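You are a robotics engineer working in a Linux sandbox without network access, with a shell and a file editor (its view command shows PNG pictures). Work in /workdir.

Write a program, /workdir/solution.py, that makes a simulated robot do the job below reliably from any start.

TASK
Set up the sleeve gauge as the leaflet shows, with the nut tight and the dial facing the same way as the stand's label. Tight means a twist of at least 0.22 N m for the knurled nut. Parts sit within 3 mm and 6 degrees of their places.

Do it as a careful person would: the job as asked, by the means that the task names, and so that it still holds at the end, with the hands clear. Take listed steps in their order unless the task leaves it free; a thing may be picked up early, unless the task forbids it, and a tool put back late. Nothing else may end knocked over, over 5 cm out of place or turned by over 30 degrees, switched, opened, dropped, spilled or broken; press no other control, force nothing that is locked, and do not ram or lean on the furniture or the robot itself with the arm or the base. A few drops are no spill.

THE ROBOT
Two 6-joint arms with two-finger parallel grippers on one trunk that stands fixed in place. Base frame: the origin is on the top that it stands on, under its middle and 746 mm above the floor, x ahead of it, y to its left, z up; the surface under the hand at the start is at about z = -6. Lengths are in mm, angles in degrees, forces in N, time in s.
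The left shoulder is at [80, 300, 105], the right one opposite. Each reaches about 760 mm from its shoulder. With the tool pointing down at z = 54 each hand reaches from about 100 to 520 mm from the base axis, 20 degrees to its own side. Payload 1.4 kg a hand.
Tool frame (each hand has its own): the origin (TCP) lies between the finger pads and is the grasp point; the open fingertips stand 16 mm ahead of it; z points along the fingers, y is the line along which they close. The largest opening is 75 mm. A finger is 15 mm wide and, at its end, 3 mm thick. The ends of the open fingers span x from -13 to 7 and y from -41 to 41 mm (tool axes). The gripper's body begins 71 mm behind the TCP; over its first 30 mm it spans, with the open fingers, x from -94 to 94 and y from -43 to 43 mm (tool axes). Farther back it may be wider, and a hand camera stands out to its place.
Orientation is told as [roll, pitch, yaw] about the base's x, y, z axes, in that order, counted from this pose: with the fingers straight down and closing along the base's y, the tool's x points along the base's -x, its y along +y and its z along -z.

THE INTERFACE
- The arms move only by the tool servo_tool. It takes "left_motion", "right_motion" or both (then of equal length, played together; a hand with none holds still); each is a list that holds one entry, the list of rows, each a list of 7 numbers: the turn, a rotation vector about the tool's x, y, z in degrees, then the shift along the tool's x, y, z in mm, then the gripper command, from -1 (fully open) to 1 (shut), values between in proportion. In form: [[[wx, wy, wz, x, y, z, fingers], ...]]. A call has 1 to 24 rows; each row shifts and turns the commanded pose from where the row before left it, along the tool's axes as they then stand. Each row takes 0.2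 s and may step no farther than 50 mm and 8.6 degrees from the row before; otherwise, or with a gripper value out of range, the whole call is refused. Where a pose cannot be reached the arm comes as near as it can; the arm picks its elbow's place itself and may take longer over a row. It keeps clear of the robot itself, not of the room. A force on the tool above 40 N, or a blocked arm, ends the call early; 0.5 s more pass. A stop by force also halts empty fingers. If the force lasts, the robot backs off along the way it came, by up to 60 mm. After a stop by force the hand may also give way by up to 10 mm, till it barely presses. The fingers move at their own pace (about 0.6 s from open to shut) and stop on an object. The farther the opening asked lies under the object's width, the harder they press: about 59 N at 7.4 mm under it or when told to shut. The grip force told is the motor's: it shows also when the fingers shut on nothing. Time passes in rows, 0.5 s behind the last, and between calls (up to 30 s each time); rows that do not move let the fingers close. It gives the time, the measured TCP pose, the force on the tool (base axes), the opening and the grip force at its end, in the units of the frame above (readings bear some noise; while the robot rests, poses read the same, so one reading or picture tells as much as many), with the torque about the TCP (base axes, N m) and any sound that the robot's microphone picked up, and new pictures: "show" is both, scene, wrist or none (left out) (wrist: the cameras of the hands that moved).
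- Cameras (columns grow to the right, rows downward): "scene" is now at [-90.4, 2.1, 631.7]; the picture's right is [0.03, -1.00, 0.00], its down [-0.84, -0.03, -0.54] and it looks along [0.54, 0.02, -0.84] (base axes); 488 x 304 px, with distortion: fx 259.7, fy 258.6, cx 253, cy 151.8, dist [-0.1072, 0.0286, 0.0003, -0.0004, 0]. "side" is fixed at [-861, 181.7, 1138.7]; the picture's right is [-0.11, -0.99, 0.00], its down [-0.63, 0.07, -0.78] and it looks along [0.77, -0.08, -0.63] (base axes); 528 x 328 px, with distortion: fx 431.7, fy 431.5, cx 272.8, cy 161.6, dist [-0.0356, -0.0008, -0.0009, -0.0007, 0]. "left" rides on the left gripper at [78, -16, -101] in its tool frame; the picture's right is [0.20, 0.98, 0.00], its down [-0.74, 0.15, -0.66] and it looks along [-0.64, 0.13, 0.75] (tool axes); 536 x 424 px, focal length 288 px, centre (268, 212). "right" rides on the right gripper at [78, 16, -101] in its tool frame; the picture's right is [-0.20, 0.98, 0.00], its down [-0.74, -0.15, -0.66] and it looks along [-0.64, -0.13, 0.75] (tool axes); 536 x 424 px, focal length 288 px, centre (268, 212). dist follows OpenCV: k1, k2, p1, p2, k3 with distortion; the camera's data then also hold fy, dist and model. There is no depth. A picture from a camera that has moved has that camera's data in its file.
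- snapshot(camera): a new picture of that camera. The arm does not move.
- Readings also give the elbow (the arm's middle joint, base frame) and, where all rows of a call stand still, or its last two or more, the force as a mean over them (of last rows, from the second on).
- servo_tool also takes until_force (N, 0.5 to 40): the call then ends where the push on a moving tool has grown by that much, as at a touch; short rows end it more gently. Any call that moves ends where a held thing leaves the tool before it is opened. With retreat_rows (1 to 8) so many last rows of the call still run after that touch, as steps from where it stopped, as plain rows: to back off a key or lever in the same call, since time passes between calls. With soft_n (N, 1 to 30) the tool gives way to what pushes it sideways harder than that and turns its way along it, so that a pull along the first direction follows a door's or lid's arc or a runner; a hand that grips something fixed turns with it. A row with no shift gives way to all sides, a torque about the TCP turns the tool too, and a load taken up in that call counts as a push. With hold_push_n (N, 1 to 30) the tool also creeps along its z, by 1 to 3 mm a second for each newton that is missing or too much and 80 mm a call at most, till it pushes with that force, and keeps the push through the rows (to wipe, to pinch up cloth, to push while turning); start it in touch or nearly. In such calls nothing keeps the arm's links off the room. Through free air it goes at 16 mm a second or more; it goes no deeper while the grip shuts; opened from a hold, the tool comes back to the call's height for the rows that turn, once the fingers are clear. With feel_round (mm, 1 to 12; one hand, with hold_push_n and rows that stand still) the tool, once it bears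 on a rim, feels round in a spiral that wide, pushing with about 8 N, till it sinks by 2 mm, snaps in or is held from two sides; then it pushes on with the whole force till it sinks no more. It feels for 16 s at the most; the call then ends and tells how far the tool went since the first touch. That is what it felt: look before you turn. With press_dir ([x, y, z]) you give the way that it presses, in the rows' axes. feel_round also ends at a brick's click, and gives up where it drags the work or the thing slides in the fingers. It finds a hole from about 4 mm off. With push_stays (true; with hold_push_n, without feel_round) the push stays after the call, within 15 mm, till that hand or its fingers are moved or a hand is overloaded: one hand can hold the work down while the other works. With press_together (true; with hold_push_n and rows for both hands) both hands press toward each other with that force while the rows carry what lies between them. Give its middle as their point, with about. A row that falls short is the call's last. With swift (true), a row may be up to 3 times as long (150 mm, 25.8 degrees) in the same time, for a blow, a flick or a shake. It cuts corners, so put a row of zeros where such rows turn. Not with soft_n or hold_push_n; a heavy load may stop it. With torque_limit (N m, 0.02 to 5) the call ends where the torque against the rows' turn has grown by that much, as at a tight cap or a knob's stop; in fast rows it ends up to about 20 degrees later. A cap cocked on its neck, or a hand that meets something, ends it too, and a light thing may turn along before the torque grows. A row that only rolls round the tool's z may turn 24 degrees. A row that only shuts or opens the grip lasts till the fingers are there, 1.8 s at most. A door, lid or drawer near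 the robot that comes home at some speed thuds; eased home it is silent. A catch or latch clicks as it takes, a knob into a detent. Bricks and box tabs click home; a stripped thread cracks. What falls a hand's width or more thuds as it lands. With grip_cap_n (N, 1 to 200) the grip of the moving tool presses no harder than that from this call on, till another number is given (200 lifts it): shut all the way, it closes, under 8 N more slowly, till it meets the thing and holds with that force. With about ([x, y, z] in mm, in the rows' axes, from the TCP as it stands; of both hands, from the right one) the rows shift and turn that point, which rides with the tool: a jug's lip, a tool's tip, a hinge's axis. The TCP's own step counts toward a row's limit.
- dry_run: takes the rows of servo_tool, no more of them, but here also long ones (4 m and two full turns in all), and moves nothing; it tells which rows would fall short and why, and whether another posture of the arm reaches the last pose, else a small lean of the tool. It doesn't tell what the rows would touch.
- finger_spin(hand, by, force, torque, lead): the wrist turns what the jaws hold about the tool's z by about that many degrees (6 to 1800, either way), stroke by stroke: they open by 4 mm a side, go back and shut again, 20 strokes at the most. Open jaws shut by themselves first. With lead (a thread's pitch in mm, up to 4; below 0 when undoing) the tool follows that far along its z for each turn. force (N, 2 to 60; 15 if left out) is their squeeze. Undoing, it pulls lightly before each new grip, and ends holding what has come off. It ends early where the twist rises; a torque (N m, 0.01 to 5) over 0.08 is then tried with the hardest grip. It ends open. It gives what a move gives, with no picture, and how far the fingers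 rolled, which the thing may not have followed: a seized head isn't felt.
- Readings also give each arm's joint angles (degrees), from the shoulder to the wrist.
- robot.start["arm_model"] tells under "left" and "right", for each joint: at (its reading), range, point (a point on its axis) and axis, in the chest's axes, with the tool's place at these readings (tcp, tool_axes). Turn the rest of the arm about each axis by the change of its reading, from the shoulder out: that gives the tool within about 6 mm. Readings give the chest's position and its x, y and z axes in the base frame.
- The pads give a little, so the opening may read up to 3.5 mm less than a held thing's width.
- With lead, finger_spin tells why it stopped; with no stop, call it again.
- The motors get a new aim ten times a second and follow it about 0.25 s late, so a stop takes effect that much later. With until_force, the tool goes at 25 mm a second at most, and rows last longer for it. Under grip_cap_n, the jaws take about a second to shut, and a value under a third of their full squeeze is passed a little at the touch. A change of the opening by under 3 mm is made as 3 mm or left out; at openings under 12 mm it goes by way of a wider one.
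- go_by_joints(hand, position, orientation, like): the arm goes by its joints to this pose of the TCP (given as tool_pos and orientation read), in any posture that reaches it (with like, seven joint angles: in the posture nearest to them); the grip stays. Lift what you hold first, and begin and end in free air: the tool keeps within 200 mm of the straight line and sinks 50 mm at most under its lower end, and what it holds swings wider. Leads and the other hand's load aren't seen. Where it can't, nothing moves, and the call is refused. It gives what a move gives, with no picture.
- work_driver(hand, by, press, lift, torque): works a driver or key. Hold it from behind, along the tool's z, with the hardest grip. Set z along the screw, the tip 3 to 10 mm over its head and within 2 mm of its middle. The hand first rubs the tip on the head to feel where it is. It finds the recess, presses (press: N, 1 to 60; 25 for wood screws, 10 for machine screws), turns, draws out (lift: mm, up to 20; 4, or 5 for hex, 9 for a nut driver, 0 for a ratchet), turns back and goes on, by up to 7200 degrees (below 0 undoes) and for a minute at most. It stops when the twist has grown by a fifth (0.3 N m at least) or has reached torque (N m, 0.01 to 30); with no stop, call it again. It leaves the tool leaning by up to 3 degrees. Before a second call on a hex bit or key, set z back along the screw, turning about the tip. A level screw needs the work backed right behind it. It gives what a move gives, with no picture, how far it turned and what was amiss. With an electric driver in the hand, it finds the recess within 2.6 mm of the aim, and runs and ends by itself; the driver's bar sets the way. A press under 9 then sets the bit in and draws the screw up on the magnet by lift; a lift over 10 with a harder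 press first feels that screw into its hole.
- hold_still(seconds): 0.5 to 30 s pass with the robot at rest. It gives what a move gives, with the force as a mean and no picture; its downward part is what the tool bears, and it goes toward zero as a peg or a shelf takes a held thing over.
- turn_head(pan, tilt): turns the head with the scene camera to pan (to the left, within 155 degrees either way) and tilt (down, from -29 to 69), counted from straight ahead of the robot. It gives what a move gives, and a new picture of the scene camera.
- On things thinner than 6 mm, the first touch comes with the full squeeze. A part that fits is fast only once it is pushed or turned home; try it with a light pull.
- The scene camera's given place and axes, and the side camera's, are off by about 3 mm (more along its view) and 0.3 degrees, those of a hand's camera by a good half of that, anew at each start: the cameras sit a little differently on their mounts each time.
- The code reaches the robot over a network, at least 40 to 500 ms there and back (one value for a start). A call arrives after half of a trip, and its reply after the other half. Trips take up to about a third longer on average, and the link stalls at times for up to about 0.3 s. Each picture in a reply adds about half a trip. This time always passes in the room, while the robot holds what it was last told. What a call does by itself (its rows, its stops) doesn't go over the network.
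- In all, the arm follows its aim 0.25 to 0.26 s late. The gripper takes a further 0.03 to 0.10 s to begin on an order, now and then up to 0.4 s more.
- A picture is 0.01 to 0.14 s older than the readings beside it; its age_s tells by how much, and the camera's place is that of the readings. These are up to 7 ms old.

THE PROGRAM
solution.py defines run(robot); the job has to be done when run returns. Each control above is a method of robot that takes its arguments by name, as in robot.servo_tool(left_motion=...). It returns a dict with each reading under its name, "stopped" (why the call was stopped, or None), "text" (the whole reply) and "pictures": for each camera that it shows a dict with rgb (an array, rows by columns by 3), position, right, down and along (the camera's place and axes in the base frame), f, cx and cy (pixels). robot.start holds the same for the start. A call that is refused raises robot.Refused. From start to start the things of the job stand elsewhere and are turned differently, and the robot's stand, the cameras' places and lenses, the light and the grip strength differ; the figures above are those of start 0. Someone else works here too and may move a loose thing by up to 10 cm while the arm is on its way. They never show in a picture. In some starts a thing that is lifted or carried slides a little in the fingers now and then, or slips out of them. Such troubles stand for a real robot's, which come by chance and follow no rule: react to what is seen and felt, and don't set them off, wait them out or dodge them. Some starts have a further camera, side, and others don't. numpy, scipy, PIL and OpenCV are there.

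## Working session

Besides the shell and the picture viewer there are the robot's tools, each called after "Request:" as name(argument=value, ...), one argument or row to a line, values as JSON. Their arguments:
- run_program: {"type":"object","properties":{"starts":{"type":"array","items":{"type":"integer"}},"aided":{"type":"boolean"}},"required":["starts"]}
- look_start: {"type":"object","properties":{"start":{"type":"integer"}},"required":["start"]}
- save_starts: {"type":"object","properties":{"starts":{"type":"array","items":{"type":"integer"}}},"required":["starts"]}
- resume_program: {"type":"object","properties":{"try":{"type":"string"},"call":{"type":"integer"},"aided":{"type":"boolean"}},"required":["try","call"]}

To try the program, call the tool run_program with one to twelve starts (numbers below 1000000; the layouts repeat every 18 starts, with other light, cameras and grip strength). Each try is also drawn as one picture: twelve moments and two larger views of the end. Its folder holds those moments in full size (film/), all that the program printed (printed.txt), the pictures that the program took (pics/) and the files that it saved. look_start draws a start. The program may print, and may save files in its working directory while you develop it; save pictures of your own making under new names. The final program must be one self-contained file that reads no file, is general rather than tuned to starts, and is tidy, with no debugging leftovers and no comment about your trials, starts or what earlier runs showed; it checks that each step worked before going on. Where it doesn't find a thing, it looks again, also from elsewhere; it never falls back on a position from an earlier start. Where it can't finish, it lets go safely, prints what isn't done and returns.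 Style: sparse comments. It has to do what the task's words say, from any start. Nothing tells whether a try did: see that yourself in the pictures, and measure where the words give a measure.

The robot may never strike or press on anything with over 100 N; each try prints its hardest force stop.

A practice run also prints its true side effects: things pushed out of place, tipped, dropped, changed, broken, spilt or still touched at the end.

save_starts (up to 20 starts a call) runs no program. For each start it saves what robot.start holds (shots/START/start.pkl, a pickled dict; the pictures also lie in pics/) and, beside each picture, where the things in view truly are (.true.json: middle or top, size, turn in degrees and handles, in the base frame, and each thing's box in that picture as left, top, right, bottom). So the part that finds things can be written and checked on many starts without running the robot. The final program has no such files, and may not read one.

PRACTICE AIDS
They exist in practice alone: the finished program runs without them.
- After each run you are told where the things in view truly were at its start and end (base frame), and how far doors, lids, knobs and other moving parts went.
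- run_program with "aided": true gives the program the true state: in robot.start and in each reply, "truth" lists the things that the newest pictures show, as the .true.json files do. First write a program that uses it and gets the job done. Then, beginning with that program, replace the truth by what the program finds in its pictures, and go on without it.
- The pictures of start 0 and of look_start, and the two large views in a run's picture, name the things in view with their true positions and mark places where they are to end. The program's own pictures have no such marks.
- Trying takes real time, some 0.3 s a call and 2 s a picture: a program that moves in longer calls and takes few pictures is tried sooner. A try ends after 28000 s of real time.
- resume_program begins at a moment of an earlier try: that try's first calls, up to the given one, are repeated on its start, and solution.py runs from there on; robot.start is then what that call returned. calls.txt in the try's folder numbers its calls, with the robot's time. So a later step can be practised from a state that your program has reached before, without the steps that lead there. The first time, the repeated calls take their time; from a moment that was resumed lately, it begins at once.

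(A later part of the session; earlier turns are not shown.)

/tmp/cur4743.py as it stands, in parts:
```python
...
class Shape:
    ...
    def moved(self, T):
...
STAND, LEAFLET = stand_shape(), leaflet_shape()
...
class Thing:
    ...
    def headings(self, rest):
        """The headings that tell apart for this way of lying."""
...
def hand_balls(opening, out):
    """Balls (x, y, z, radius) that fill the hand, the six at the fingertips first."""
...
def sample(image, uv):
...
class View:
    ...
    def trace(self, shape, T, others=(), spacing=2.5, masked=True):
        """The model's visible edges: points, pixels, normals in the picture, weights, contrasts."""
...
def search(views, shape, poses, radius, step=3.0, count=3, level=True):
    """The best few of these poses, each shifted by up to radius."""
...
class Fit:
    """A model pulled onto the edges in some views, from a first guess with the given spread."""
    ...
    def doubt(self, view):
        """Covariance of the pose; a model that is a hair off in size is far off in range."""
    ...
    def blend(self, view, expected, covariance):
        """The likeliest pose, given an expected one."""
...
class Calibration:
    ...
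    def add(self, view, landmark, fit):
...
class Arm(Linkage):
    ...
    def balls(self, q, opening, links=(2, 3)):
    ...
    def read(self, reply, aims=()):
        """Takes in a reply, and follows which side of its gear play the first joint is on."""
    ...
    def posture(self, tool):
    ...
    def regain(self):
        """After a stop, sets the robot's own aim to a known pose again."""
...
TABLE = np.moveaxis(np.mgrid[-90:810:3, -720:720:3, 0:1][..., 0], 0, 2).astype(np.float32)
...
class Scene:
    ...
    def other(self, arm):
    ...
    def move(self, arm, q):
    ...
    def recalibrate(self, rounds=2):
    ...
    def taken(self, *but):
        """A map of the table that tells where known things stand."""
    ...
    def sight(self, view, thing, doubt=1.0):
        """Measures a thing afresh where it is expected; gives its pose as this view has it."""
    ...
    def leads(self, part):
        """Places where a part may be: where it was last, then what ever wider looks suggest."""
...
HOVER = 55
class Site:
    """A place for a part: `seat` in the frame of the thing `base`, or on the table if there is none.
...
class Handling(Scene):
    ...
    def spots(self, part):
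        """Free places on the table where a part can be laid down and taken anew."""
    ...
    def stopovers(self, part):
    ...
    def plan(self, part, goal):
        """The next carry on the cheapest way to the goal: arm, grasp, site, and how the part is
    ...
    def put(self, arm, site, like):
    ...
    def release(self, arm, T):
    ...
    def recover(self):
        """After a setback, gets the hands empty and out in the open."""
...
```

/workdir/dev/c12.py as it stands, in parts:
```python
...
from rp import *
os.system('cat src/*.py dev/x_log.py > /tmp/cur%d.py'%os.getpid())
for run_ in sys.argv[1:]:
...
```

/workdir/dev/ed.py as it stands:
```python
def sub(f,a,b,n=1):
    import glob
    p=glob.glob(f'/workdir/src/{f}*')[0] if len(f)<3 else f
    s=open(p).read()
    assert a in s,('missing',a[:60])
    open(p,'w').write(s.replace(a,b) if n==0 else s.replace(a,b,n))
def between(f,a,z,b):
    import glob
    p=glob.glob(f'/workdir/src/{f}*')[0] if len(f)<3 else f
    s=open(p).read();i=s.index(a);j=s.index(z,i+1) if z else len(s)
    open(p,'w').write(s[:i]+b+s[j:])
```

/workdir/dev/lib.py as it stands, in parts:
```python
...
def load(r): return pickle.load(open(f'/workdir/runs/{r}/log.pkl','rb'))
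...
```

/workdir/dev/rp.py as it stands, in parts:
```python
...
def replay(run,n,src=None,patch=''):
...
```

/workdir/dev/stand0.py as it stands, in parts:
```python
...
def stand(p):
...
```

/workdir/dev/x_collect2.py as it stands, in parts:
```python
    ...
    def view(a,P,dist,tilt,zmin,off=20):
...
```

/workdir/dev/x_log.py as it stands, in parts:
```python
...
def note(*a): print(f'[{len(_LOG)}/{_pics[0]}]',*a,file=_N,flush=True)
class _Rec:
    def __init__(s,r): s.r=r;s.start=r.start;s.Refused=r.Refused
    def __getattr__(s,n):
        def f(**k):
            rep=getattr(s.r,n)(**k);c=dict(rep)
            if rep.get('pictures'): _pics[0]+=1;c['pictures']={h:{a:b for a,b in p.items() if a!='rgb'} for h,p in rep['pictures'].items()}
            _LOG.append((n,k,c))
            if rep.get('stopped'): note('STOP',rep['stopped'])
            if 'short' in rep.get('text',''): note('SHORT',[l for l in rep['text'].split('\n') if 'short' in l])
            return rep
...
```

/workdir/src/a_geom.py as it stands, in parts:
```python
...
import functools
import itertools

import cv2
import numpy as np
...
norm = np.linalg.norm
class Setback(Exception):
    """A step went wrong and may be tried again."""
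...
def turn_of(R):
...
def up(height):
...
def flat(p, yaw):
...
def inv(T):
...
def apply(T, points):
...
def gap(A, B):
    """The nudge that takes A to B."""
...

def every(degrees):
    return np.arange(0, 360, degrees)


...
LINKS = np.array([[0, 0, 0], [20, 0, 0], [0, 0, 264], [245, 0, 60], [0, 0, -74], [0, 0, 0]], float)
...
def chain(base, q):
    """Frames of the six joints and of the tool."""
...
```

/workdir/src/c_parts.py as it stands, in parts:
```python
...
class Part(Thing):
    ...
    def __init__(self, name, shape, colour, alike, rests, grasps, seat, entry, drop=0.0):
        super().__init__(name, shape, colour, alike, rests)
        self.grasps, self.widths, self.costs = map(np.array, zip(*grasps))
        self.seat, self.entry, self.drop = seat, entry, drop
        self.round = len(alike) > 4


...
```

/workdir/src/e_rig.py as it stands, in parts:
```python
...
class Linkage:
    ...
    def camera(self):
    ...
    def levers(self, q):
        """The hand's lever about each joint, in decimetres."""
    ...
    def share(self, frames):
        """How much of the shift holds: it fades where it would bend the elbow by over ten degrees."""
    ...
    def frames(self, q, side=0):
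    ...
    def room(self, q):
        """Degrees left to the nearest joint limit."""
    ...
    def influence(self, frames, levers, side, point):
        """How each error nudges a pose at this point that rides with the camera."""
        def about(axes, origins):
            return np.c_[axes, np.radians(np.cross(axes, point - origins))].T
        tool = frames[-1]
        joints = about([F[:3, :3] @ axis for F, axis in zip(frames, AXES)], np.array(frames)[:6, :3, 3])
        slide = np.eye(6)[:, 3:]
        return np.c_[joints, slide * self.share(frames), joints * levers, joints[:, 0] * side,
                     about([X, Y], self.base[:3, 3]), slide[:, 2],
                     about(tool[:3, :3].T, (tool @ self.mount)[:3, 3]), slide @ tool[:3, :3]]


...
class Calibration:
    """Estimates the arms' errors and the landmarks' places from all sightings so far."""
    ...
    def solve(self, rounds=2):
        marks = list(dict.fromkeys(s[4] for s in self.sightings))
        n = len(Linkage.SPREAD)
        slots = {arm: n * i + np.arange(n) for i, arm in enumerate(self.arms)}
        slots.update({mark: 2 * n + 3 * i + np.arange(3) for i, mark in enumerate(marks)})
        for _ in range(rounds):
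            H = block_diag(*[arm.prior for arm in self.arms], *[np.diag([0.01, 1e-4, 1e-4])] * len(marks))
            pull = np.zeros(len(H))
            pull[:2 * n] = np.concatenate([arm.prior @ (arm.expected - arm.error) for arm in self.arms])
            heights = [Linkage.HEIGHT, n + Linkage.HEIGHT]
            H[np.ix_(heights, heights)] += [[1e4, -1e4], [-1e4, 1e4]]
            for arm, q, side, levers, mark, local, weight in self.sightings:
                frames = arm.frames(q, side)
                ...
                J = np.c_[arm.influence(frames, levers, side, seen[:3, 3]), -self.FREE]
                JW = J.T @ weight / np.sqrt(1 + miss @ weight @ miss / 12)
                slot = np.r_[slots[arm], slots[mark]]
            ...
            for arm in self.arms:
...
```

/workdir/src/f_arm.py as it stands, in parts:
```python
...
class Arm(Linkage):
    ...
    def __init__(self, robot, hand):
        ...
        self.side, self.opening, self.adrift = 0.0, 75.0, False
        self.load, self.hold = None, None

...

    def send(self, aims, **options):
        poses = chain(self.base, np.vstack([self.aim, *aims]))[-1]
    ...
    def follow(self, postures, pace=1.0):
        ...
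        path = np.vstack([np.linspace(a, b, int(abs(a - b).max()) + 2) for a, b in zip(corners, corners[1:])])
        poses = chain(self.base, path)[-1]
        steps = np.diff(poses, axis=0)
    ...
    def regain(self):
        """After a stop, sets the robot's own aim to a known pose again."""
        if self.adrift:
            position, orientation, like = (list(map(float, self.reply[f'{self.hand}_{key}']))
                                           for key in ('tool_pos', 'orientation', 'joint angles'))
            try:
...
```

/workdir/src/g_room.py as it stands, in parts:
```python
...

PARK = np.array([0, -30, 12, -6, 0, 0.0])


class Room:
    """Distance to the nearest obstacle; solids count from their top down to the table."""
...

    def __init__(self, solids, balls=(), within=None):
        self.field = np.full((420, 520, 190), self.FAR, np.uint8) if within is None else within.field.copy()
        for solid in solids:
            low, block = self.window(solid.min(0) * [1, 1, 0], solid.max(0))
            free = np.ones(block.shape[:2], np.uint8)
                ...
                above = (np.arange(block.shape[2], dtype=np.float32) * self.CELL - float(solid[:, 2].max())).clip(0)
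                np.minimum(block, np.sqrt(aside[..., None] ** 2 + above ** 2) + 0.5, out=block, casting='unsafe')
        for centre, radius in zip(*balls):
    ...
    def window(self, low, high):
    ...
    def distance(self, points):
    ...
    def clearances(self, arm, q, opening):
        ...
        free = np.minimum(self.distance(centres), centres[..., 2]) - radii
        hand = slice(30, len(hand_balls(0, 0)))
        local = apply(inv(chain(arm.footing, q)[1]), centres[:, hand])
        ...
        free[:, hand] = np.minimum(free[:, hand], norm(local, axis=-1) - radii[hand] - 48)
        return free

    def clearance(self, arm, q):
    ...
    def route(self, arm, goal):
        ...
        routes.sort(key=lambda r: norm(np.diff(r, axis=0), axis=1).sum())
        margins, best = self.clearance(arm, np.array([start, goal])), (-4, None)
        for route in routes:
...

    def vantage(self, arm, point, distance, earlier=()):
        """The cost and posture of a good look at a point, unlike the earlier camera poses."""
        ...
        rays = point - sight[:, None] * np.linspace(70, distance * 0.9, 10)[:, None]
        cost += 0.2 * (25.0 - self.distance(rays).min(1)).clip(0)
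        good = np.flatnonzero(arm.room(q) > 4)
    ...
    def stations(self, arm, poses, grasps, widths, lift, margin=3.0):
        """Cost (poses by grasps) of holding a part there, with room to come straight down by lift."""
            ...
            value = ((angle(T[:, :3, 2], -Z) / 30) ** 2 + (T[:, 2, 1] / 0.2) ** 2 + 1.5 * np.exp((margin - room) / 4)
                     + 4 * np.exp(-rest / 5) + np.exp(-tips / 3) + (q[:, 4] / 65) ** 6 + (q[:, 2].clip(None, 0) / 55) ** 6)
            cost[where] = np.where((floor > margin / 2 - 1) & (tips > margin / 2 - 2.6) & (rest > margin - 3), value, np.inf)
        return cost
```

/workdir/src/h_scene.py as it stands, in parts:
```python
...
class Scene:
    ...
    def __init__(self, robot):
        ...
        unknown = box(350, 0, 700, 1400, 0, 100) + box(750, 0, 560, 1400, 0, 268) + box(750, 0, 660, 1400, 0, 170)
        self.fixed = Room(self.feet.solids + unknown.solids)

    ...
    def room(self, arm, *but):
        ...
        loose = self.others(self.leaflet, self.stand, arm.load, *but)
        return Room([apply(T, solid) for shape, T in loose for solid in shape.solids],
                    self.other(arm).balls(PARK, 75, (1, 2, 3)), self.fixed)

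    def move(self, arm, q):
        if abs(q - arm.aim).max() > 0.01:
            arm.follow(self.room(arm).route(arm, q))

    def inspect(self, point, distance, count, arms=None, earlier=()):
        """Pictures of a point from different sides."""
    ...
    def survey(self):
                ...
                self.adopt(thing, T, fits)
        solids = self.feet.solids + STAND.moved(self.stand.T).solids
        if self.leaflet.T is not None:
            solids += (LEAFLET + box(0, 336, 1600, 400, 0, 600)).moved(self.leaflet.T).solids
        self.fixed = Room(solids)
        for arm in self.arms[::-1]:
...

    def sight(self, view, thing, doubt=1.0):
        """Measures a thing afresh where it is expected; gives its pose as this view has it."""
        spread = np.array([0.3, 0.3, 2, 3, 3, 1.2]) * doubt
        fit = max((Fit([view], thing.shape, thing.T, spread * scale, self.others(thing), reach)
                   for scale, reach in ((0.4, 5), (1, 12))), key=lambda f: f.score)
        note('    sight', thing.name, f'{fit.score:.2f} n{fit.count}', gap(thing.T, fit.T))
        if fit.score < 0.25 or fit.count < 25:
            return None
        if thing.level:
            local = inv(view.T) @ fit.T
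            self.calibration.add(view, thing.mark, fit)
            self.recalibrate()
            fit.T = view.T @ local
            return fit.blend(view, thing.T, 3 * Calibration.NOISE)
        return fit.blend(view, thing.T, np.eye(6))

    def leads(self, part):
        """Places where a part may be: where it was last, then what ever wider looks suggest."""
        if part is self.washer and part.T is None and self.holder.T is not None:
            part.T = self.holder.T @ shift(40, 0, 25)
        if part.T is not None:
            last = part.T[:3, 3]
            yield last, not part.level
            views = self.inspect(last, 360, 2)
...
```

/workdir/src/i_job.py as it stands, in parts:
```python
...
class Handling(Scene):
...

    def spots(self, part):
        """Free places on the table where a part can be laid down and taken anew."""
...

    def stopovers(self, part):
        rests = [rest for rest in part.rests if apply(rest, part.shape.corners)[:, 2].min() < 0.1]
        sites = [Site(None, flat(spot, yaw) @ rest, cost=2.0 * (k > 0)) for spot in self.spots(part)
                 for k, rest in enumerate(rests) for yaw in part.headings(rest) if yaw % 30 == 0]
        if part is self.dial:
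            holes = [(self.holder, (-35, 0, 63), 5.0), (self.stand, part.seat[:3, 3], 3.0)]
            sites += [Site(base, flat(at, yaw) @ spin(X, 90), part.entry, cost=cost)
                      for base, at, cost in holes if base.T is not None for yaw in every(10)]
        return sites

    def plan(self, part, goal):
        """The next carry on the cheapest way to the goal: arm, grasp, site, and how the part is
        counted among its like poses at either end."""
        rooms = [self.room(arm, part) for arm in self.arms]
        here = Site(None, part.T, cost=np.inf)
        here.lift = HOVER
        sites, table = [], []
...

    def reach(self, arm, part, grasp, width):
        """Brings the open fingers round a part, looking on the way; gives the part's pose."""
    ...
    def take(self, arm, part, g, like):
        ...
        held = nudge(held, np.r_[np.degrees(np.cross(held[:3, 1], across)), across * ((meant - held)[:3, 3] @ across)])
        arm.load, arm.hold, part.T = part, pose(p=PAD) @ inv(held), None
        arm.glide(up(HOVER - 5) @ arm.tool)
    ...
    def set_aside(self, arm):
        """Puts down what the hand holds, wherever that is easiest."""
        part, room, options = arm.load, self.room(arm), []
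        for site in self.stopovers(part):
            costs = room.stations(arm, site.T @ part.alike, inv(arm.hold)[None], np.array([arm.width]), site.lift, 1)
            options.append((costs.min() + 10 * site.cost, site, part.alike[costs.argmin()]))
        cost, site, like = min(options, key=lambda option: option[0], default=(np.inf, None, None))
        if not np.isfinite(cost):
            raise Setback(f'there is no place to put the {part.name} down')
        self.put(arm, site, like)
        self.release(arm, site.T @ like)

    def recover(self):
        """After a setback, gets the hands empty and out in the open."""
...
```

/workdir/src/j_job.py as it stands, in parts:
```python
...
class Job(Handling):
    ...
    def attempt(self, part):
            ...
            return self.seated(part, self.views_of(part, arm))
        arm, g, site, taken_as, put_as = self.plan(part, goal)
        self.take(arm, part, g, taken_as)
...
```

```bash
cd /workdir && cat > /tmp/e.py <<'E'
import sys;sys.path.insert(0,'dev')
from ed import *
between('h',"    def sight(","    def leads(",'''    def sight(self, view, thing, doubt=1.0):
        """Measures a thing afresh where it is expected; gives its pose as this view has it."""
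        spread, others = np.array([0.3, 0.3, 2, 3, 3, 1.2]) * doubt, self.others(thing)
        fits = [Fit([view], thing.shape, thing.T, spread * scale, others, reach) for scale, reach in ((0.4, 5), (1, 12))]
        if max(fit.score for fit in fits) < 0.36:
            for _, T in search([view], thing.shape, [thing.T], 20, 2):
                fits.append(Fit([view], thing.shape, T, spread * 2, others, 12))
                fits[-1].score -= 0.06
        fit = max(fits, key=lambda f: f.score)
        note('    sight', thing.name, f'{fit.score:.2f} n{fit.count}', gap(thing.T, fit.T), 'WIDE' * (fits.index(fit) > 1))
        if fit.score < 0.25 or fit.count < 25:
            return None
        if not thing.level:
            return fit.blend(view, thing.T, np.eye(6))
        local = inv(view.T) @ fit.T
        self.calibration.add(view, thing.mark, fit)
        self.recalibrate()
        fit.T = view.T @ local
        miss = gap(thing.T, fit.T)
        surprise = miss @ np.linalg.solve(fit.doubt(view) + Calibration.NOISE, miss)
        return fit.blend(view, thing.T, max(3, surprise / 6) * Calibration.NOISE)

''')
sub('e',"""        slide = np.eye(6)[:, 3:]
        return np.c_[joints, slide * self.share(frames), joints""","""        slide, share = np.eye(6)[:, 3:], self.share(frames)
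        lost = np.outer(self.error[self.SHIFT], (frames[3] - frames[1])[:3, 3])
        kept = np.eye(3) if share == 1 else share * (np.eye(3) - lost / lost.trace())
        return np.c_[joints, slide @ kept, joints""")
E
python /tmp/e.py
cat > dev/c15.py <<'E'
from rp import *
os.system('cat src/*.py dev/x_log.py > /tmp/cur%d.py'%os.getpid());f='/tmp/cur%d.py'%os.getpid()
s=open(f).read().replace("np.sqrt(1 + miss @ weight @ miss / 12)","(1 + miss @ weight @ miss / 12) ** "+sys.argv[1]);open(f,'w').write(s)
G=replay('020_start11',33,f);globals().update(G)
D=pickle.load(open('dev/c3_020_start11.pkl','rb'))[0][5:];a=job.arms[0]
def ev():
    m=np.array([gap(a.frames(q,s[0])[-1]@a.camera@lo,job.stand.T) for q,lo,w,s in D]);print(a.error[:9],job.stand.T[:2,3],np.sqrt((m**2).mean(0)),abs(m).max(0)[3:])
ev()
for i in [0,1,2,10,30,20,40,5,15,25,35,45]:
    q,lo,w,s=D[i];job.calibration.sightings.append((a,q,s[0],a.levers(q),job.stand.mark,lo,w));job.recalibrate()
    if i in (2,10,20,45): ev()
E
export OMP_NUM_THREADS=1;python dev/c15.py 0.5 > /tmp/o1 & python dev/c15.py 0.85 > /tmp/o2; wait; cat /tmp/o1 /tmp/o2
```

```text
[  1.6   0.4  -0.9   7.5  -1.9   0.2  25.9  -2.1 -14.3] [465.7 172.4] [0.4 0.8 0.4 7.2 4.9 4.7] [16. 11.  7.]
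[ -0.2   1.   -1.3   7.5  -1.8   0.7  41.9  20.5 -10. ] [478.4 183.9] [0.2 0.3 0.4 3.7 1.9 1.7] [10.   4.8  4.2]
[ 0.   1.2 -1.3  7.5 -1.7  0.9 38.8 13.3 -2.6] [475.6 179. ] [0.2 0.2 0.4 1.4 1.  1.2] [4.4 3.2 3.5]
[ 0.1  1.2 -1.4  7.5 -1.7  0.8 37.6 13.8  0.3] [474.4 179.4] [0.2 0.2 0.4 1.4 1.1 1. ] [2.9 2.7 3.2]
[ 0.1  1.1 -1.2  7.6 -1.7  1.  35.7 14.2  3.3] [472.5 179.8] [0.2 0.2 0.4 1.  0.8 0.9] [2.3 2.2 2.5]
[ 0.9 -0.1  1.2  6.7 -1.8  0.5 33.9  1.1 -0. ] [471.8 171.9] [0.3 0.8 0.4 1.4 4.1 4.4] [3.2 9.2 6.6]
[ -0.3   1.   -1.    7.3  -1.7   0.7  42.5  18.8 -11.4] [479.  181.8] [0.2 0.3 0.4 3.9 2.1 1.7] [10.3  5.3  4.5]
[-0.   1.2 -1.1  7.3 -1.7  1.  39.6 12.8 -4.8] [476.5 178.2] [0.2 0.2 0.4 1.6 1.  1.2] [4.8 2.4 3.2]
[ 0.   1.2 -1.2  7.3 -1.7  1.  37.9 12.5 -0.1] [474.5 178.1] [0.2 0.2 0.4 1.2 0.9 1. ] [2.6 2.3 3.2]
[ 0.   1.2 -1.1  7.6 -1.6  1.2 36.1 12.9  2.7] [472.7 178.9] [0.2 0.2 0.4 0.9 0.7 0.8] [2.1 1.9 2.4]
```

```bash
cd /workdir && cat > /tmp/e.py <<'E'
import sys;sys.path.insert(0,'dev')
from ed import *
sub('e',"np.sqrt(1 + miss @ weight @ miss / 12)","(1 + miss @ weight @ miss / 12) ** 0.7")
sub('a',"import itertools\n","import itertools\nimport re\n")
sub('a',"def every(degrees):",'''def filled(corners, step):
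    """The corners of a path with points between them."""
    return np.vstack([np.linspace(a, b, int(abs(a - b).max() / step) + 2) for a, b in zip(corners, corners[1:])])


def every(degrees):''')
sub('f',"self.load, self.hold = None, None","self.load, self.hold, self.barred = None, None, np.zeros((0, 6))")
between('f',"    def send(","        poses = chain(self.base, path)[-1]",'''    def motion(self, aims):
        poses = chain(self.base, np.vstack([self.aim, *aims]))[-1]
        return {f'{self.hand}_motion': [[[*map(float, turn_of(D)), *map(float, D[:3, 3]), float(1 - self.opening / 37.5)]
                                         for D in inv(poses[:-1]) @ poses[1:]]]}

    def send(self, aims, **options):
        self.read(self.robot.servo_tool(**self.motion(aims), **options), aims)
        self.aim = np.array(aims[-1])
        if self.reply['stopped']:
            self.aim, self.adrift = self.q, 'now the measured one' not in self.reply['stopped']
            raise Setback(f"the {self.hand} arm {self.reply['stopped']}")
        if 'short by' in self.reply['text']:
            self.aim, self.adrift, self.barred = self.q, True, np.vstack([self.barred, self.q])
            raise Setback(f'the {self.hand} arm fell short')

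    def permits(self, postures):
        """Asks the robot whether it would go this way, and remembers where it would not."""
        path = filled(np.vstack([self.aim, *postures]), 1)
        path = path[np.linspace(0, len(path) - 1, 25).astype(int)]
        try:
            short = re.search(r'\\(row (\\d+)', self.robot.dry_run(**self.motion(path[1:]))['text'])
        except self.robot.Refused:
            return True
        if short:
            note('    BARRED', path[int(short[1])].round(), short[1], short.string[short.end():][:50])
            self.barred = np.vstack([self.barred, path[int(short[1])]])
        return not short

    def risk(self, q):
        """About 1 for each barred posture that is near."""
        return np.exp(-(((q[:, None] - self.barred) / [10, 10, 12, 12, 12, 25]) ** 2).sum(2)).sum(1)

    def follow(self, postures, pace=1.0):
        """Runs through the postures, easing in and out."""
        path = filled(np.vstack([self.aim, *postures]), 1)
''')
between('g',"    def __init__(self, solids, balls=(), within=None):","        for solid in solids:",'''    def __init__(self, solids, balls=(), within=None, margin=0):
        self.field = np.full((420, 520, 190), self.FAR, np.uint8) if within is None else within.field.copy()
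''')
sub('g',"low, block = self.window(solid.min(0) * [1, 1, 0], solid.max(0))","low, block = self.window(solid.min(0) * [1, 1, 0] - margin, solid.max(0) + margin)")
sub('g',"np.minimum(block, np.sqrt(aside[..., None] ** 2 + above ** 2) + 0.5, out=block, casting='unsafe')","distance = np.sqrt(aside[..., None] ** 2 + above ** 2) + 0.5 - margin\n                np.minimum(block, distance.clip(0), out=block, casting='unsafe')")
between('g',"        hand = slice(30,","        return free",'''        hand = slice(len(hand_balls(0, 0)))
        local = apply(inv(arm.frames(q)[1]), centres[:, hand])
        local[..., 2] -= local[..., 2].clip(0, LINKS[2, 2])
        from_upper_arm = norm(local, axis=-1) - radii[hand] - 48
        from_upper_arm[:, :-3] -= GUARD
        free[:, hand] = np.minimum(free[:, hand], from_upper_arm)
''')
sub('g',"PARK = np.array([0, -30, 12, -6, 0, 0.0])","PARK = np.array([0, -30, 12, -6, 0, 0.0])\nGUARD = 16  # the robot keeps about this far from itself")
between('g',"        margins, best = self.clearance(","    def vantage(",'''        margins, tight = self.clearance(arm, np.array([start, goal])), []
        risks = arm.risk(np.array([start, goal])).max() + 0.6
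        for route in routes:
            path = filled(route, 1.5)
            if arm.room(route[1:]).min() < min(0, arm.room(start)) or arm.risk(path).max() > risks:
                continue
            needed = np.minimum(margins - 3 + norm(path[:, None] - [start, goal], axis=2), 22).min(1)
            spare = (self.clearance(arm, path) - needed).min()
            if spare >= 0 and arm.permits(route[1:]):
                return route[1:]
            if -4 < spare < 0:
                tight.append((spare, route[1:]))
        for _, route in sorted(tight, key=lambda option: -option[0])[:4]:
            if arm.permits(route):
                return route
        arm.barred = np.vstack([arm.barred, goal])
        raise Setback(f'there is no clear way for the {arm.hand} arm')

''')
sub('g',"        cost += 0.2 * (25.0 - self.distance(rays).min(1)).clip(0)","        cost += 0.2 * (25.0 - self.distance(rays).min(1)).clip(0) + 10 * arm.risk(q)")
sub('g',"+ 4 * np.exp(-rest / 5) + np.exp(-tips / 3) + (q[:, 4] / 65) ** 6 + (q[:, 2].clip(None, 0) / 55) ** 6)","+ 4 * np.exp(-rest / 5) + np.exp(-tips / 3) + (q[:, 4] / 65) ** 6 + (q[:, 2].clip(None, 0) / 55) ** 6\n                     + 8 * arm.risk(q))")
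# scene
sub('h',"        self.fixed = Room(self.feet.solids + unknown.solids)","        self.body = Room(self.feet.solids, margin=GUARD)\n        self.fixed = Room(unknown.solids, within=self.body)")
sub('h',"""        return Room([apply(T, solid) for shape, T in loose for solid in shape.solids],
                    self.other(arm).balls(PARK, 75, (1, 2, 3)), self.fixed)""","""        centres, radii = self.other(arm).balls(PARK, 75, (1, 2, 3))
        return Room([apply(T, solid) for shape, T in loose for solid in shape.solids], (centres, radii + GUARD), self.fixed)""")
sub('h',"""            arm.follow(self.room(arm).route(arm, q))""","""            arm.follow(self.room(arm).route(arm, q))
            arm.adrift |= abs(arm.aim - arm.q).max() > 2.5
            arm.regain()""")
sub('h',"        solids = self.feet.solids + STAND.moved(self.stand.T).solids","        solids = STAND.moved(self.stand.T).solids")
sub('h',"        self.fixed = Room(solids)","        self.fixed = Room(solids, within=self.body)")
sub('f',"        if self.adrift:\n","        if self.adrift:\n            note('    REGAIN', self.aim - self.q)\n")
# handling
between('i',"    def spots(","        if part is self.dial:",'''    def stopovers(self, part):
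        """Free places where a part can be laid down and taken anew."""
        free = cv2.distanceTransform((self.bare & ~self.taken(part)).astype(np.uint8), cv2.DIST_L2, 5) * 3
        reach = np.sort([norm(TABLE[..., :2] - arm.base[:2, 3], axis=2) for arm in self.arms], 0)
        merit = np.minimum(free - min(part.radius, 40) - 15, 40) * (abs(reach[0] - 345) < 125) / (1 + reach[1] / 200)
        rests = [rest for rest in part.rests if apply(rest, part.shape.corners)[:, 2].min() < 0.1]
        sites = []
        for _ in range(8):
            if merit.max() > 0:
                spot = TABLE.reshape(-1, 3)[merit.argmax()].astype(float)
                merit *= norm(TABLE - spot, axis=2) > 100
                sites += [Site(None, flat(spot, yaw) @ rest, cost=2.0 * (k > 0))
                          for k, rest in enumerate(rests) for yaw in part.headings(rest) if yaw % 30 == 0]
        sites = [site for site in sites
                 if sample(free, (apply(site.T, part.shape.corners) - TABLE[0, 0])[:, 1::-1] / 3).min() > 12]
''')
between('i',"        part, room, options = arm.load","    def recover(",'''        part, room, options = arm.load, self.room(arm), []
        for site in self.stopovers(part) + part.origins:
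            costs = room.stations(arm, site.T @ part.alike, inv(arm.hold)[None], np.array([arm.width]), site.lift, 1)
            options.append((costs.min() + 10 * site.cost, site, part.alike[costs.argmin()]))
        cost, site, like = min(options, key=lambda option: option[0], default=(np.inf, None, None))
        if not np.isfinite(cost):
            raise Setback(f'there is no place to put the {part.name} down')
        self.put(arm, site, like)
        self.release(arm, site.T @ like)

''')
sub('c',"        self.round = len(alike) > 4","        self.round, self.origins = len(alike) > 4, []")
sub('i',"        arm.load, arm.hold, part.T = part,","        if part.level and norm((T - self.stand.T)[:2, 3]) > 90:\n            part.origins = [Site(None, T, drop=1.0, cost=-0.5)]\n        arm.load, arm.hold, part.T = part,")
sub('i',"    def reach(self, arm, part, grasp, width):",'''    def approved_plan(self, part, goal):
        """A plan whose two ends the robot is willing to go to."""
        for _ in range(8):
            arm, g, site, taken_as, put_as = plan = self.plan(part, goal)
            self.move(self.other(arm), PARK)
            try:
                ways = [arm.posture(up(np.array([lift, 0])) @ T @ part.grasps[g])
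                        for T, lift in ((part.T @ taken_as, HOVER), (site.T @ put_as, site.lift))]
                if all(arm.permits([*self.room(arm).route(arm, way[0]), way[1]]) for way in ways):
                    break
            except Setback:
                pass
        return plan

    def reach(self, arm, part, grasp, width):''')
sub('j',"= self.plan(part, goal)","= self.approved_plan(part, goal)")
sub('dev/x_log.py',"if 'short' in rep.get('text',''):","if n!='dry_run' and 'short' in rep.get('text',''):")
E
python /tmp/e.py; dev/b; cat dev/j.py
```

```text
"summary of runs: j.py 018"
import sys,glob,re
for r in sorted(glob.glob(f'/workdir/runs/{sys.argv[1]}*'),key=lambda r:int(r.split('start')[-1])):
    try: L=open(r+'/notes.txt').read().split('\n')
    except Exception: print(r,'no notes');continue
    o=[]
    for l in L:
        w=l.split()
        if len(w)<2: continue
        if w[1]=='==': o.append(' |'+w[2][:3]+':')
        elif w[1]=='plan': o.append(('L' if ' left ' in l else 'R')+('' if 'site 1 ' in l else 's'))
        elif w[1]=='BLOCKED': o.append('b')
        elif w[1]=='SETBACK': o.append('!'+w[0].split('/')[1][:-1]+'!')
        elif w[1]=='SHORT': o.append('?')
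        elif w[1]=='askew': o.append('a')
        elif w[1]=='strokes': o.append(f'({w[3]},t{w[5]})')
        elif w[1]=='cpu': o.append(' '+w[0]+' cpu'+w[2])
        elif 'SLID' in l: o.append('~')
        elif 'Traceback' in l: o.append(' CRASH')
    print(r.split('_')[-1][5:],''.join(o))
```

Request:
run_program(
  starts=[3,8,11,13,14,4],
  aided=true,
)

```text
start 3: the program ran to its end; ended at 980 s after 692 calls; force stops 0; side effects: none; picture: runs/021_start3/film.png
truly, at the start (base frame, mm): vee block middle [533.0, 299.0, 8.0], turned -2.0 degrees; test sleeve middle [346.0, 218.0, 21.0], turned -136.0 degrees; brass spacer middle [467.0, -49.0, 20.0], turned 49.0 degrees; gauge arm middle [229.0, -332.0, -1.0], turned 17.0 degrees; thick washer middle [375.0, -241.0, 18.0], turned -108.0 degrees; dial gauge middle [427.0, 69.0, 2.0], turned -148.0 degrees; knurled nut middle [179.0, 127.0, 2.0], turned -15.0 degrees; sleeve rest middle [346.0, 218.0, 4.0], turned -136.0 degrees; dial holder middle [387.0, -203.0, 8.0], turned -108.0 degrees; leaflet middle [619.0, -142.0, 125.0], turned -109.0 degrees
truly, at the end (base frame, mm): vee block middle [303.0, 40.0, 30.0], turned 78.0 degrees; test sleeve middle [303.0, 40.0, 47.0], turned -102.0 degrees; brass spacer middle [287.0, -33.0, 42.0], turned 79.0 degrees; gauge arm middle [290.0, -20.0, 76.0], turned -103.0 degrees; thick washer middle [287.0, -33.0, 84.0], turned -84.0 degrees; dial gauge middle [304.0, 41.0, 105.0], turned -103.0 degrees; knurled nut middle [287.0, -33.0, 96.0], turned 1.0 degrees; sleeve rest middle [346.0, 218.0, 4.0], turned -136.0 degrees; dial holder middle [386.0, -203.0, 8.0], turned -108.0 degrees; leaflet middle [619.0, -142.0, 125.0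], turned -109.0 degrees
dial: the dial has been moved

start 8: the program ran to its end; ended at 1265 s after 834 calls; force stops 0; side effects: none; picture: runs/021_start8/film.png
truly, at the start (base frame, mm): vee block middle [123.0, 172.0, 11.0], turned 137.0 degrees; test sleeve middle [197.0, 337.0, 25.0], turned -112.0 degrees; brass spacer middle [322.0, 205.0, 23.0], turned 82.0 degrees; gauge arm middle [188.0, -125.0, 2.0], turned -62.0 degrees; thick washer middle [475.0, -200.0, 21.0], turned -60.0 degrees; dial gauge middle [289.0, -193.0, 5.0], turned -123.0 degrees; knurled nut middle [167.0, 6.0, 5.0], turned 68.0 degrees; dial holder middle [455.0, -166.0, 11.0], turned -60.0 degrees; sleeve rest middle [197.0, 337.0, 7.0], turned -112.0 degrees; leaflet middle [600.0, 135.0, 128.0], turned -68.0 degrees
truly, at the end (base frame, mm): vee block middle [287.0, 101.0, 33.0], turned -77.0 degrees; test sleeve middle [287.0, 101.0, 51.0], turned -77.0 degrees; brass spacer middle [304.0, 28.0, 45.0], turned 80.0 degrees; gauge arm middle [301.0, 41.0, 79.0], turned -77.0 degrees; thick washer middle [304.0, 29.0, 88.0], turned 60.0 degrees; dial gauge middle [289.0, -193.0, 5.0], turned -123.0 degrees; knurled nut middle [304.0, 28.0, 100.0], turned 113.0 degrees; dial holder middle [455.0, -166.0, 11.0], turned -60.0 degrees; leaflet middle [600.0, 135.0, 128.0], turned -68.0 degrees; sleeve rest middle [197.0, 337.0, 7.0], turned -112.0 degrees
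vee block: the left arm stopped in row 6 (left hand): the held thing left the tool; the co
vee block: the left arm stopped in row 6 (left hand): the held thing left the tool; the co
spacer: the left arm stopped in row 6 (left hand): the held thing left the tool; the comma
nut: the left arm stopped in row 4 (left hand): the held thing left the tool; the commande
nut: the left arm stopped in row 4 (left hand): the held thing left the tool; the commande
nut: the left arm stopped in row 4 (left hand): the held thing left the tool; the commande
nut: the left arm stopped in row 4 (left hand): the held thing left the tool; the commande
nut: the left arm stopped in row 4 (left hand): the held thing left the tool; the commande
nut: the left arm stopped in row 4 (left hand): the held thing left the tool; the commande
nut: the nut does not come tight
c(robot))
         ~~~~~~~~~~~~~~~~~~~~~~~~~~~~~~~~~^^^^^^^^^^^^^
  File "solution.py", line 1730, in run
    job.install(part)
    ~~~~~~~~~~~^^^^^^
  File "solution.py", line 1722, in install
    raise Setback(f'the {part.name} could not be fitted')
<run_path>.Setback: the nut could not be fitted

start 11: the program ran to its end; ended at 611 s after 340 calls; force stops 0; side effects: none; picture: runs/021_start11/film.png
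truly, at the start (base frame, mm): vee block middle [465.0, 389.0, 6.0], turned 173.0 degrees; test sleeve middle [565.0, 328.0, 20.0], turned -179.0 degrees; brass spacer middle [636.0, 161.0, 19.0], turned -14.0 degrees; gauge arm middle [233.0, 115.0, -3.0], turned 145.0 degrees; thick washer middle [230.0, -54.0, 16.0], turned -150.0 degrees; dial gauge middle [571.0, 63.0, 0.0], turned -53.0 degrees; knurled nut middle [462.0, 19.0, 0.0], turned 137.0 degrees; dial holder middle [264.0, -34.0, 6.0], turned -150.0 degrees; leaflet middle [669.0, -91.0, 124.0], turned -149.0 degrees; sleeve rest middle [565.0, 328.0, 2.0], turned -179.0 degrees
truly, at the end (base frame, mm): vee block middle [511.0, 200.0, 28.0], turned 31.0 degrees; test sleeve middle [511.0, 201.0, 46.0], turned -149.0 degrees; brass spacer middle [636.0, 161.0, 19.0], turned -14.0 degrees; gauge arm middle [233.0, 115.0, -3.0], turned 145.0 degrees; thick washer middle [230.0, -54.0, 16.0], turned -150.0 degrees; dial gauge middle [571.0, 63.0, 0.0], turned -53.0 degrees; knurled nut middle [462.0, 19.0, 0.0], turned 137.0 degrees; sleeve rest middle [565.0, 328.0, 2.0], turned -179.0 degrees; leaflet middle [669.0, -91.0, 124.0], turned -149.0 degrees; dial holder middle [264.0, -34.0, 6.0], turned -150.0 degrees
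vee block: the left arm stopped in row 6 (left hand): the held thing left the tool; the co
spacer: the left arm cannot reach there
spacer: the left arm cannot reach there
spacer: the left arm cannot reach there
spacer: the left arm cannot reach there
spacer: the left arm cannot reach there
spacer: the left arm cannot reach there
spacer: the left arm cannot reach there
obot))
         ~~~~~~~~~~~~~~~~~~~~~~~~~~~~~~~~~^^^^^^^^^^^^^
  File "solution.py", line 1730, in run
    job.install(part)
    ~~~~~~~~~~~^^^^^^
  File "solution.py", line 1722, in install
    raise Setback(f'the {part.name} could not be fitted')
<run_path>.Setback: the spacer could not be fitted

start 13: the program ran to its end; ended at 458 s after 291 calls; force stops 0; side effects: none; picture: runs/021_start13/film.png
truly, at the start (base frame, mm): vee block middle [290.0, 181.0, 10.0], turned -156.0 degrees; test sleeve middle [246.0, 312.0, 24.0], turned -109.0 degrees; brass spacer middle [371.0, 36.0, 23.0], turned 19.0 degrees; gauge arm middle [34.0, -144.0, 1.0], turned -149.0 degrees; thick washer middle [402.0, -257.0, 20.0], turned -52.0 degrees; dial gauge middle [181.0, -50.0, 17.0], turned 64.0 degrees; knurled nut middle [421.0, -19.0, 4.0], turned -22.0 degrees; dial holder middle [377.0, -225.0, 10.0], turned -52.0 degrees; sleeve rest middle [246.0, 312.0, 6.0], turned -109.0 degrees; leaflet middle [610.0, 7.0, 128.0], turned -97.0 degrees
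truly, at the end (base frame, mm): vee block middle [262.0, 40.0, 32.0], turned -81.0 degrees; test sleeve middle [261.0, 40.0, 50.0], turned -81.0 degrees; brass spacer middle [272.0, -34.0, 45.0], turned -27.0 degrees; gauge arm middle [34.0, -144.0, 1.0], turned -149.0 degrees; thick washer middle [402.0, -257.0, 20.0], turned -52.0 degrees; dial gauge middle [181.0, -50.0, 17.0], turned 64.0 degrees; knurled nut middle [421.0, -19.0, 4.0], turned -22.0 degrees; dial holder middle [377.0, -225.0, 10.0], turned -52.0 degrees
gauge arm: there is no clear way for the right arm
gauge arm: the left arm fell short
gauge arm: there is no clear way for the left arm
gauge arm: there is no clear way for the left arm
gauge arm: there is no clear way for the left arm
gauge arm: there is no clear way for the left arm
gauge arm: there is no clear way for the left arm
t))
         ~~~~~~~~~~~~~~~~~~~~~~~~~~~~~~~~~^^^^^^^^^^^^^
  File "solution.py", line 1730, in run
    job.install(part)
    ~~~~~~~~~~~^^^^^^
  File "solution.py", line 1722, in install
    raise Setback(f'the {part.name} could not be fitted')
<run_path>.Setback: the gauge arm could not be fitted

start 14: the program ran to its end; ended at 1036 s after 679 calls; force stops 0; side effects: none; picture: runs/021_start14/film.png
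truly, at the start (base frame, mm): vee block middle [202.0, -180.0, 15.0], turned -15.0 degrees; test sleeve middle [545.0, 90.0, 29.0], turned -75.0 degrees; brass spacer middle [287.0, 39.0, 27.0], turned -87.0 degrees; gauge arm middle [254.0, -422.0, 6.0], turned -14.0 degrees; thick washer middle [469.0, -391.0, 25.0], turned -74.0 degrees; dial gauge middle [98.0, -163.0, 9.0], turned -142.0 degrees; knurled nut middle [419.0, -204.0, 9.0], turned -74.0 degrees; sleeve rest middle [545.0, 90.0, 11.0], turned -75.0 degrees; dial holder middle [458.0, -353.0, 15.0], turned -74.0 degrees
truly, at the end (base frame, mm): vee block middle [324.0, -111.0, 37.0], turned -101.0 degrees; test sleeve middle [324.0, -111.0, 54.0], turned -101.0 degrees; brass spacer middle [310.0, -184.0, 49.0], turned -110.0 degrees; gauge arm middle [312.0, -172.0, 83.0], turned -101.0 degrees; thick washer middle [310.0, -185.0, 92.0], turned 48.0 degrees; dial gauge middle [325.0, -111.0, 112.0], turned -100.0 degrees; knurled nut middle [310.0, -184.0, 104.0], turned -134.0 degrees; dial holder middle [458.0, -353.0, 15.0], turned -75.0 degrees; sleeve rest middle [544.0, 90.0, 11.0], turned -74.0 degrees

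start 4: the program ran to its end; ended at 925 s after 660 calls; force stops 0; side effects: none; picture: runs/021_start4/film.png
truly, at the start (base frame, mm): vee block middle [307.0, 212.0, 12.0], turned 96.0 degrees; test sleeve middle [205.0, 177.0, 26.0], turned -86.0 degrees; brass spacer middle [354.0, 22.0, 24.0], turned -65.0 degrees; gauge arm middle [111.0, -89.0, 3.0], turned -91.0 degrees; thick washer middle [459.0, -284.0, 22.0], turned -90.0 degrees; dial gauge middle [272.0, -189.0, 6.0], turned 62.0 degrees; knurled nut middle [315.0, -313.0, 6.0], turned -142.0 degrees; dial holder middle [459.0, -244.0, 12.0], turned -90.0 degrees; leaflet middle [543.0, 157.0, 129.0], turned -61.0 degrees; sleeve rest middle [205.0, 177.0, 8.0], turned -86.0 degrees
truly, at the end (base frame, mm): vee block middle [232.0, 24.0, 34.0], turned 103.0 degrees; test sleeve middle [232.0, 24.0, 51.0], turned -77.0 degrees; brass spacer middle [248.0, -50.0, 46.0], turned -74.0 degrees; gauge arm middle [245.0, -37.0, 80.0], turned -77.0 degrees; thick washer middle [248.0, -50.0, 89.0], turned 44.0 degrees; dial gauge middle [232.0, 23.0, 109.0], turned -76.0 degrees; knurled nut middle [248.0, -49.0, 101.0], turned -102.0 degrees; sleeve rest middle [205.0, 176.0, 8.0], turned -86.0 degrees; dial holder middle [458.0, -244.0, 12.0], turned -91.0 degrees; leaflet middle [543.0, 157.0, 129.0], turned -61.0 degrees
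```

```bash
cd /workdir && ls && wc -l src/*.py
```

```text
dev
pics
runs
shots
solution.py
src
start0
v
  135 src/a_geom.py
  108 src/b_shape.py
  180 src/c_parts.py
  187 src/d_vision.py
  147 src/e_rig.py
  156 src/f_arm.py
  126 src/g_room.py
  335 src/h_scene.py
  208 src/i_job.py
  150 src/j_job.py
 1732 total
```

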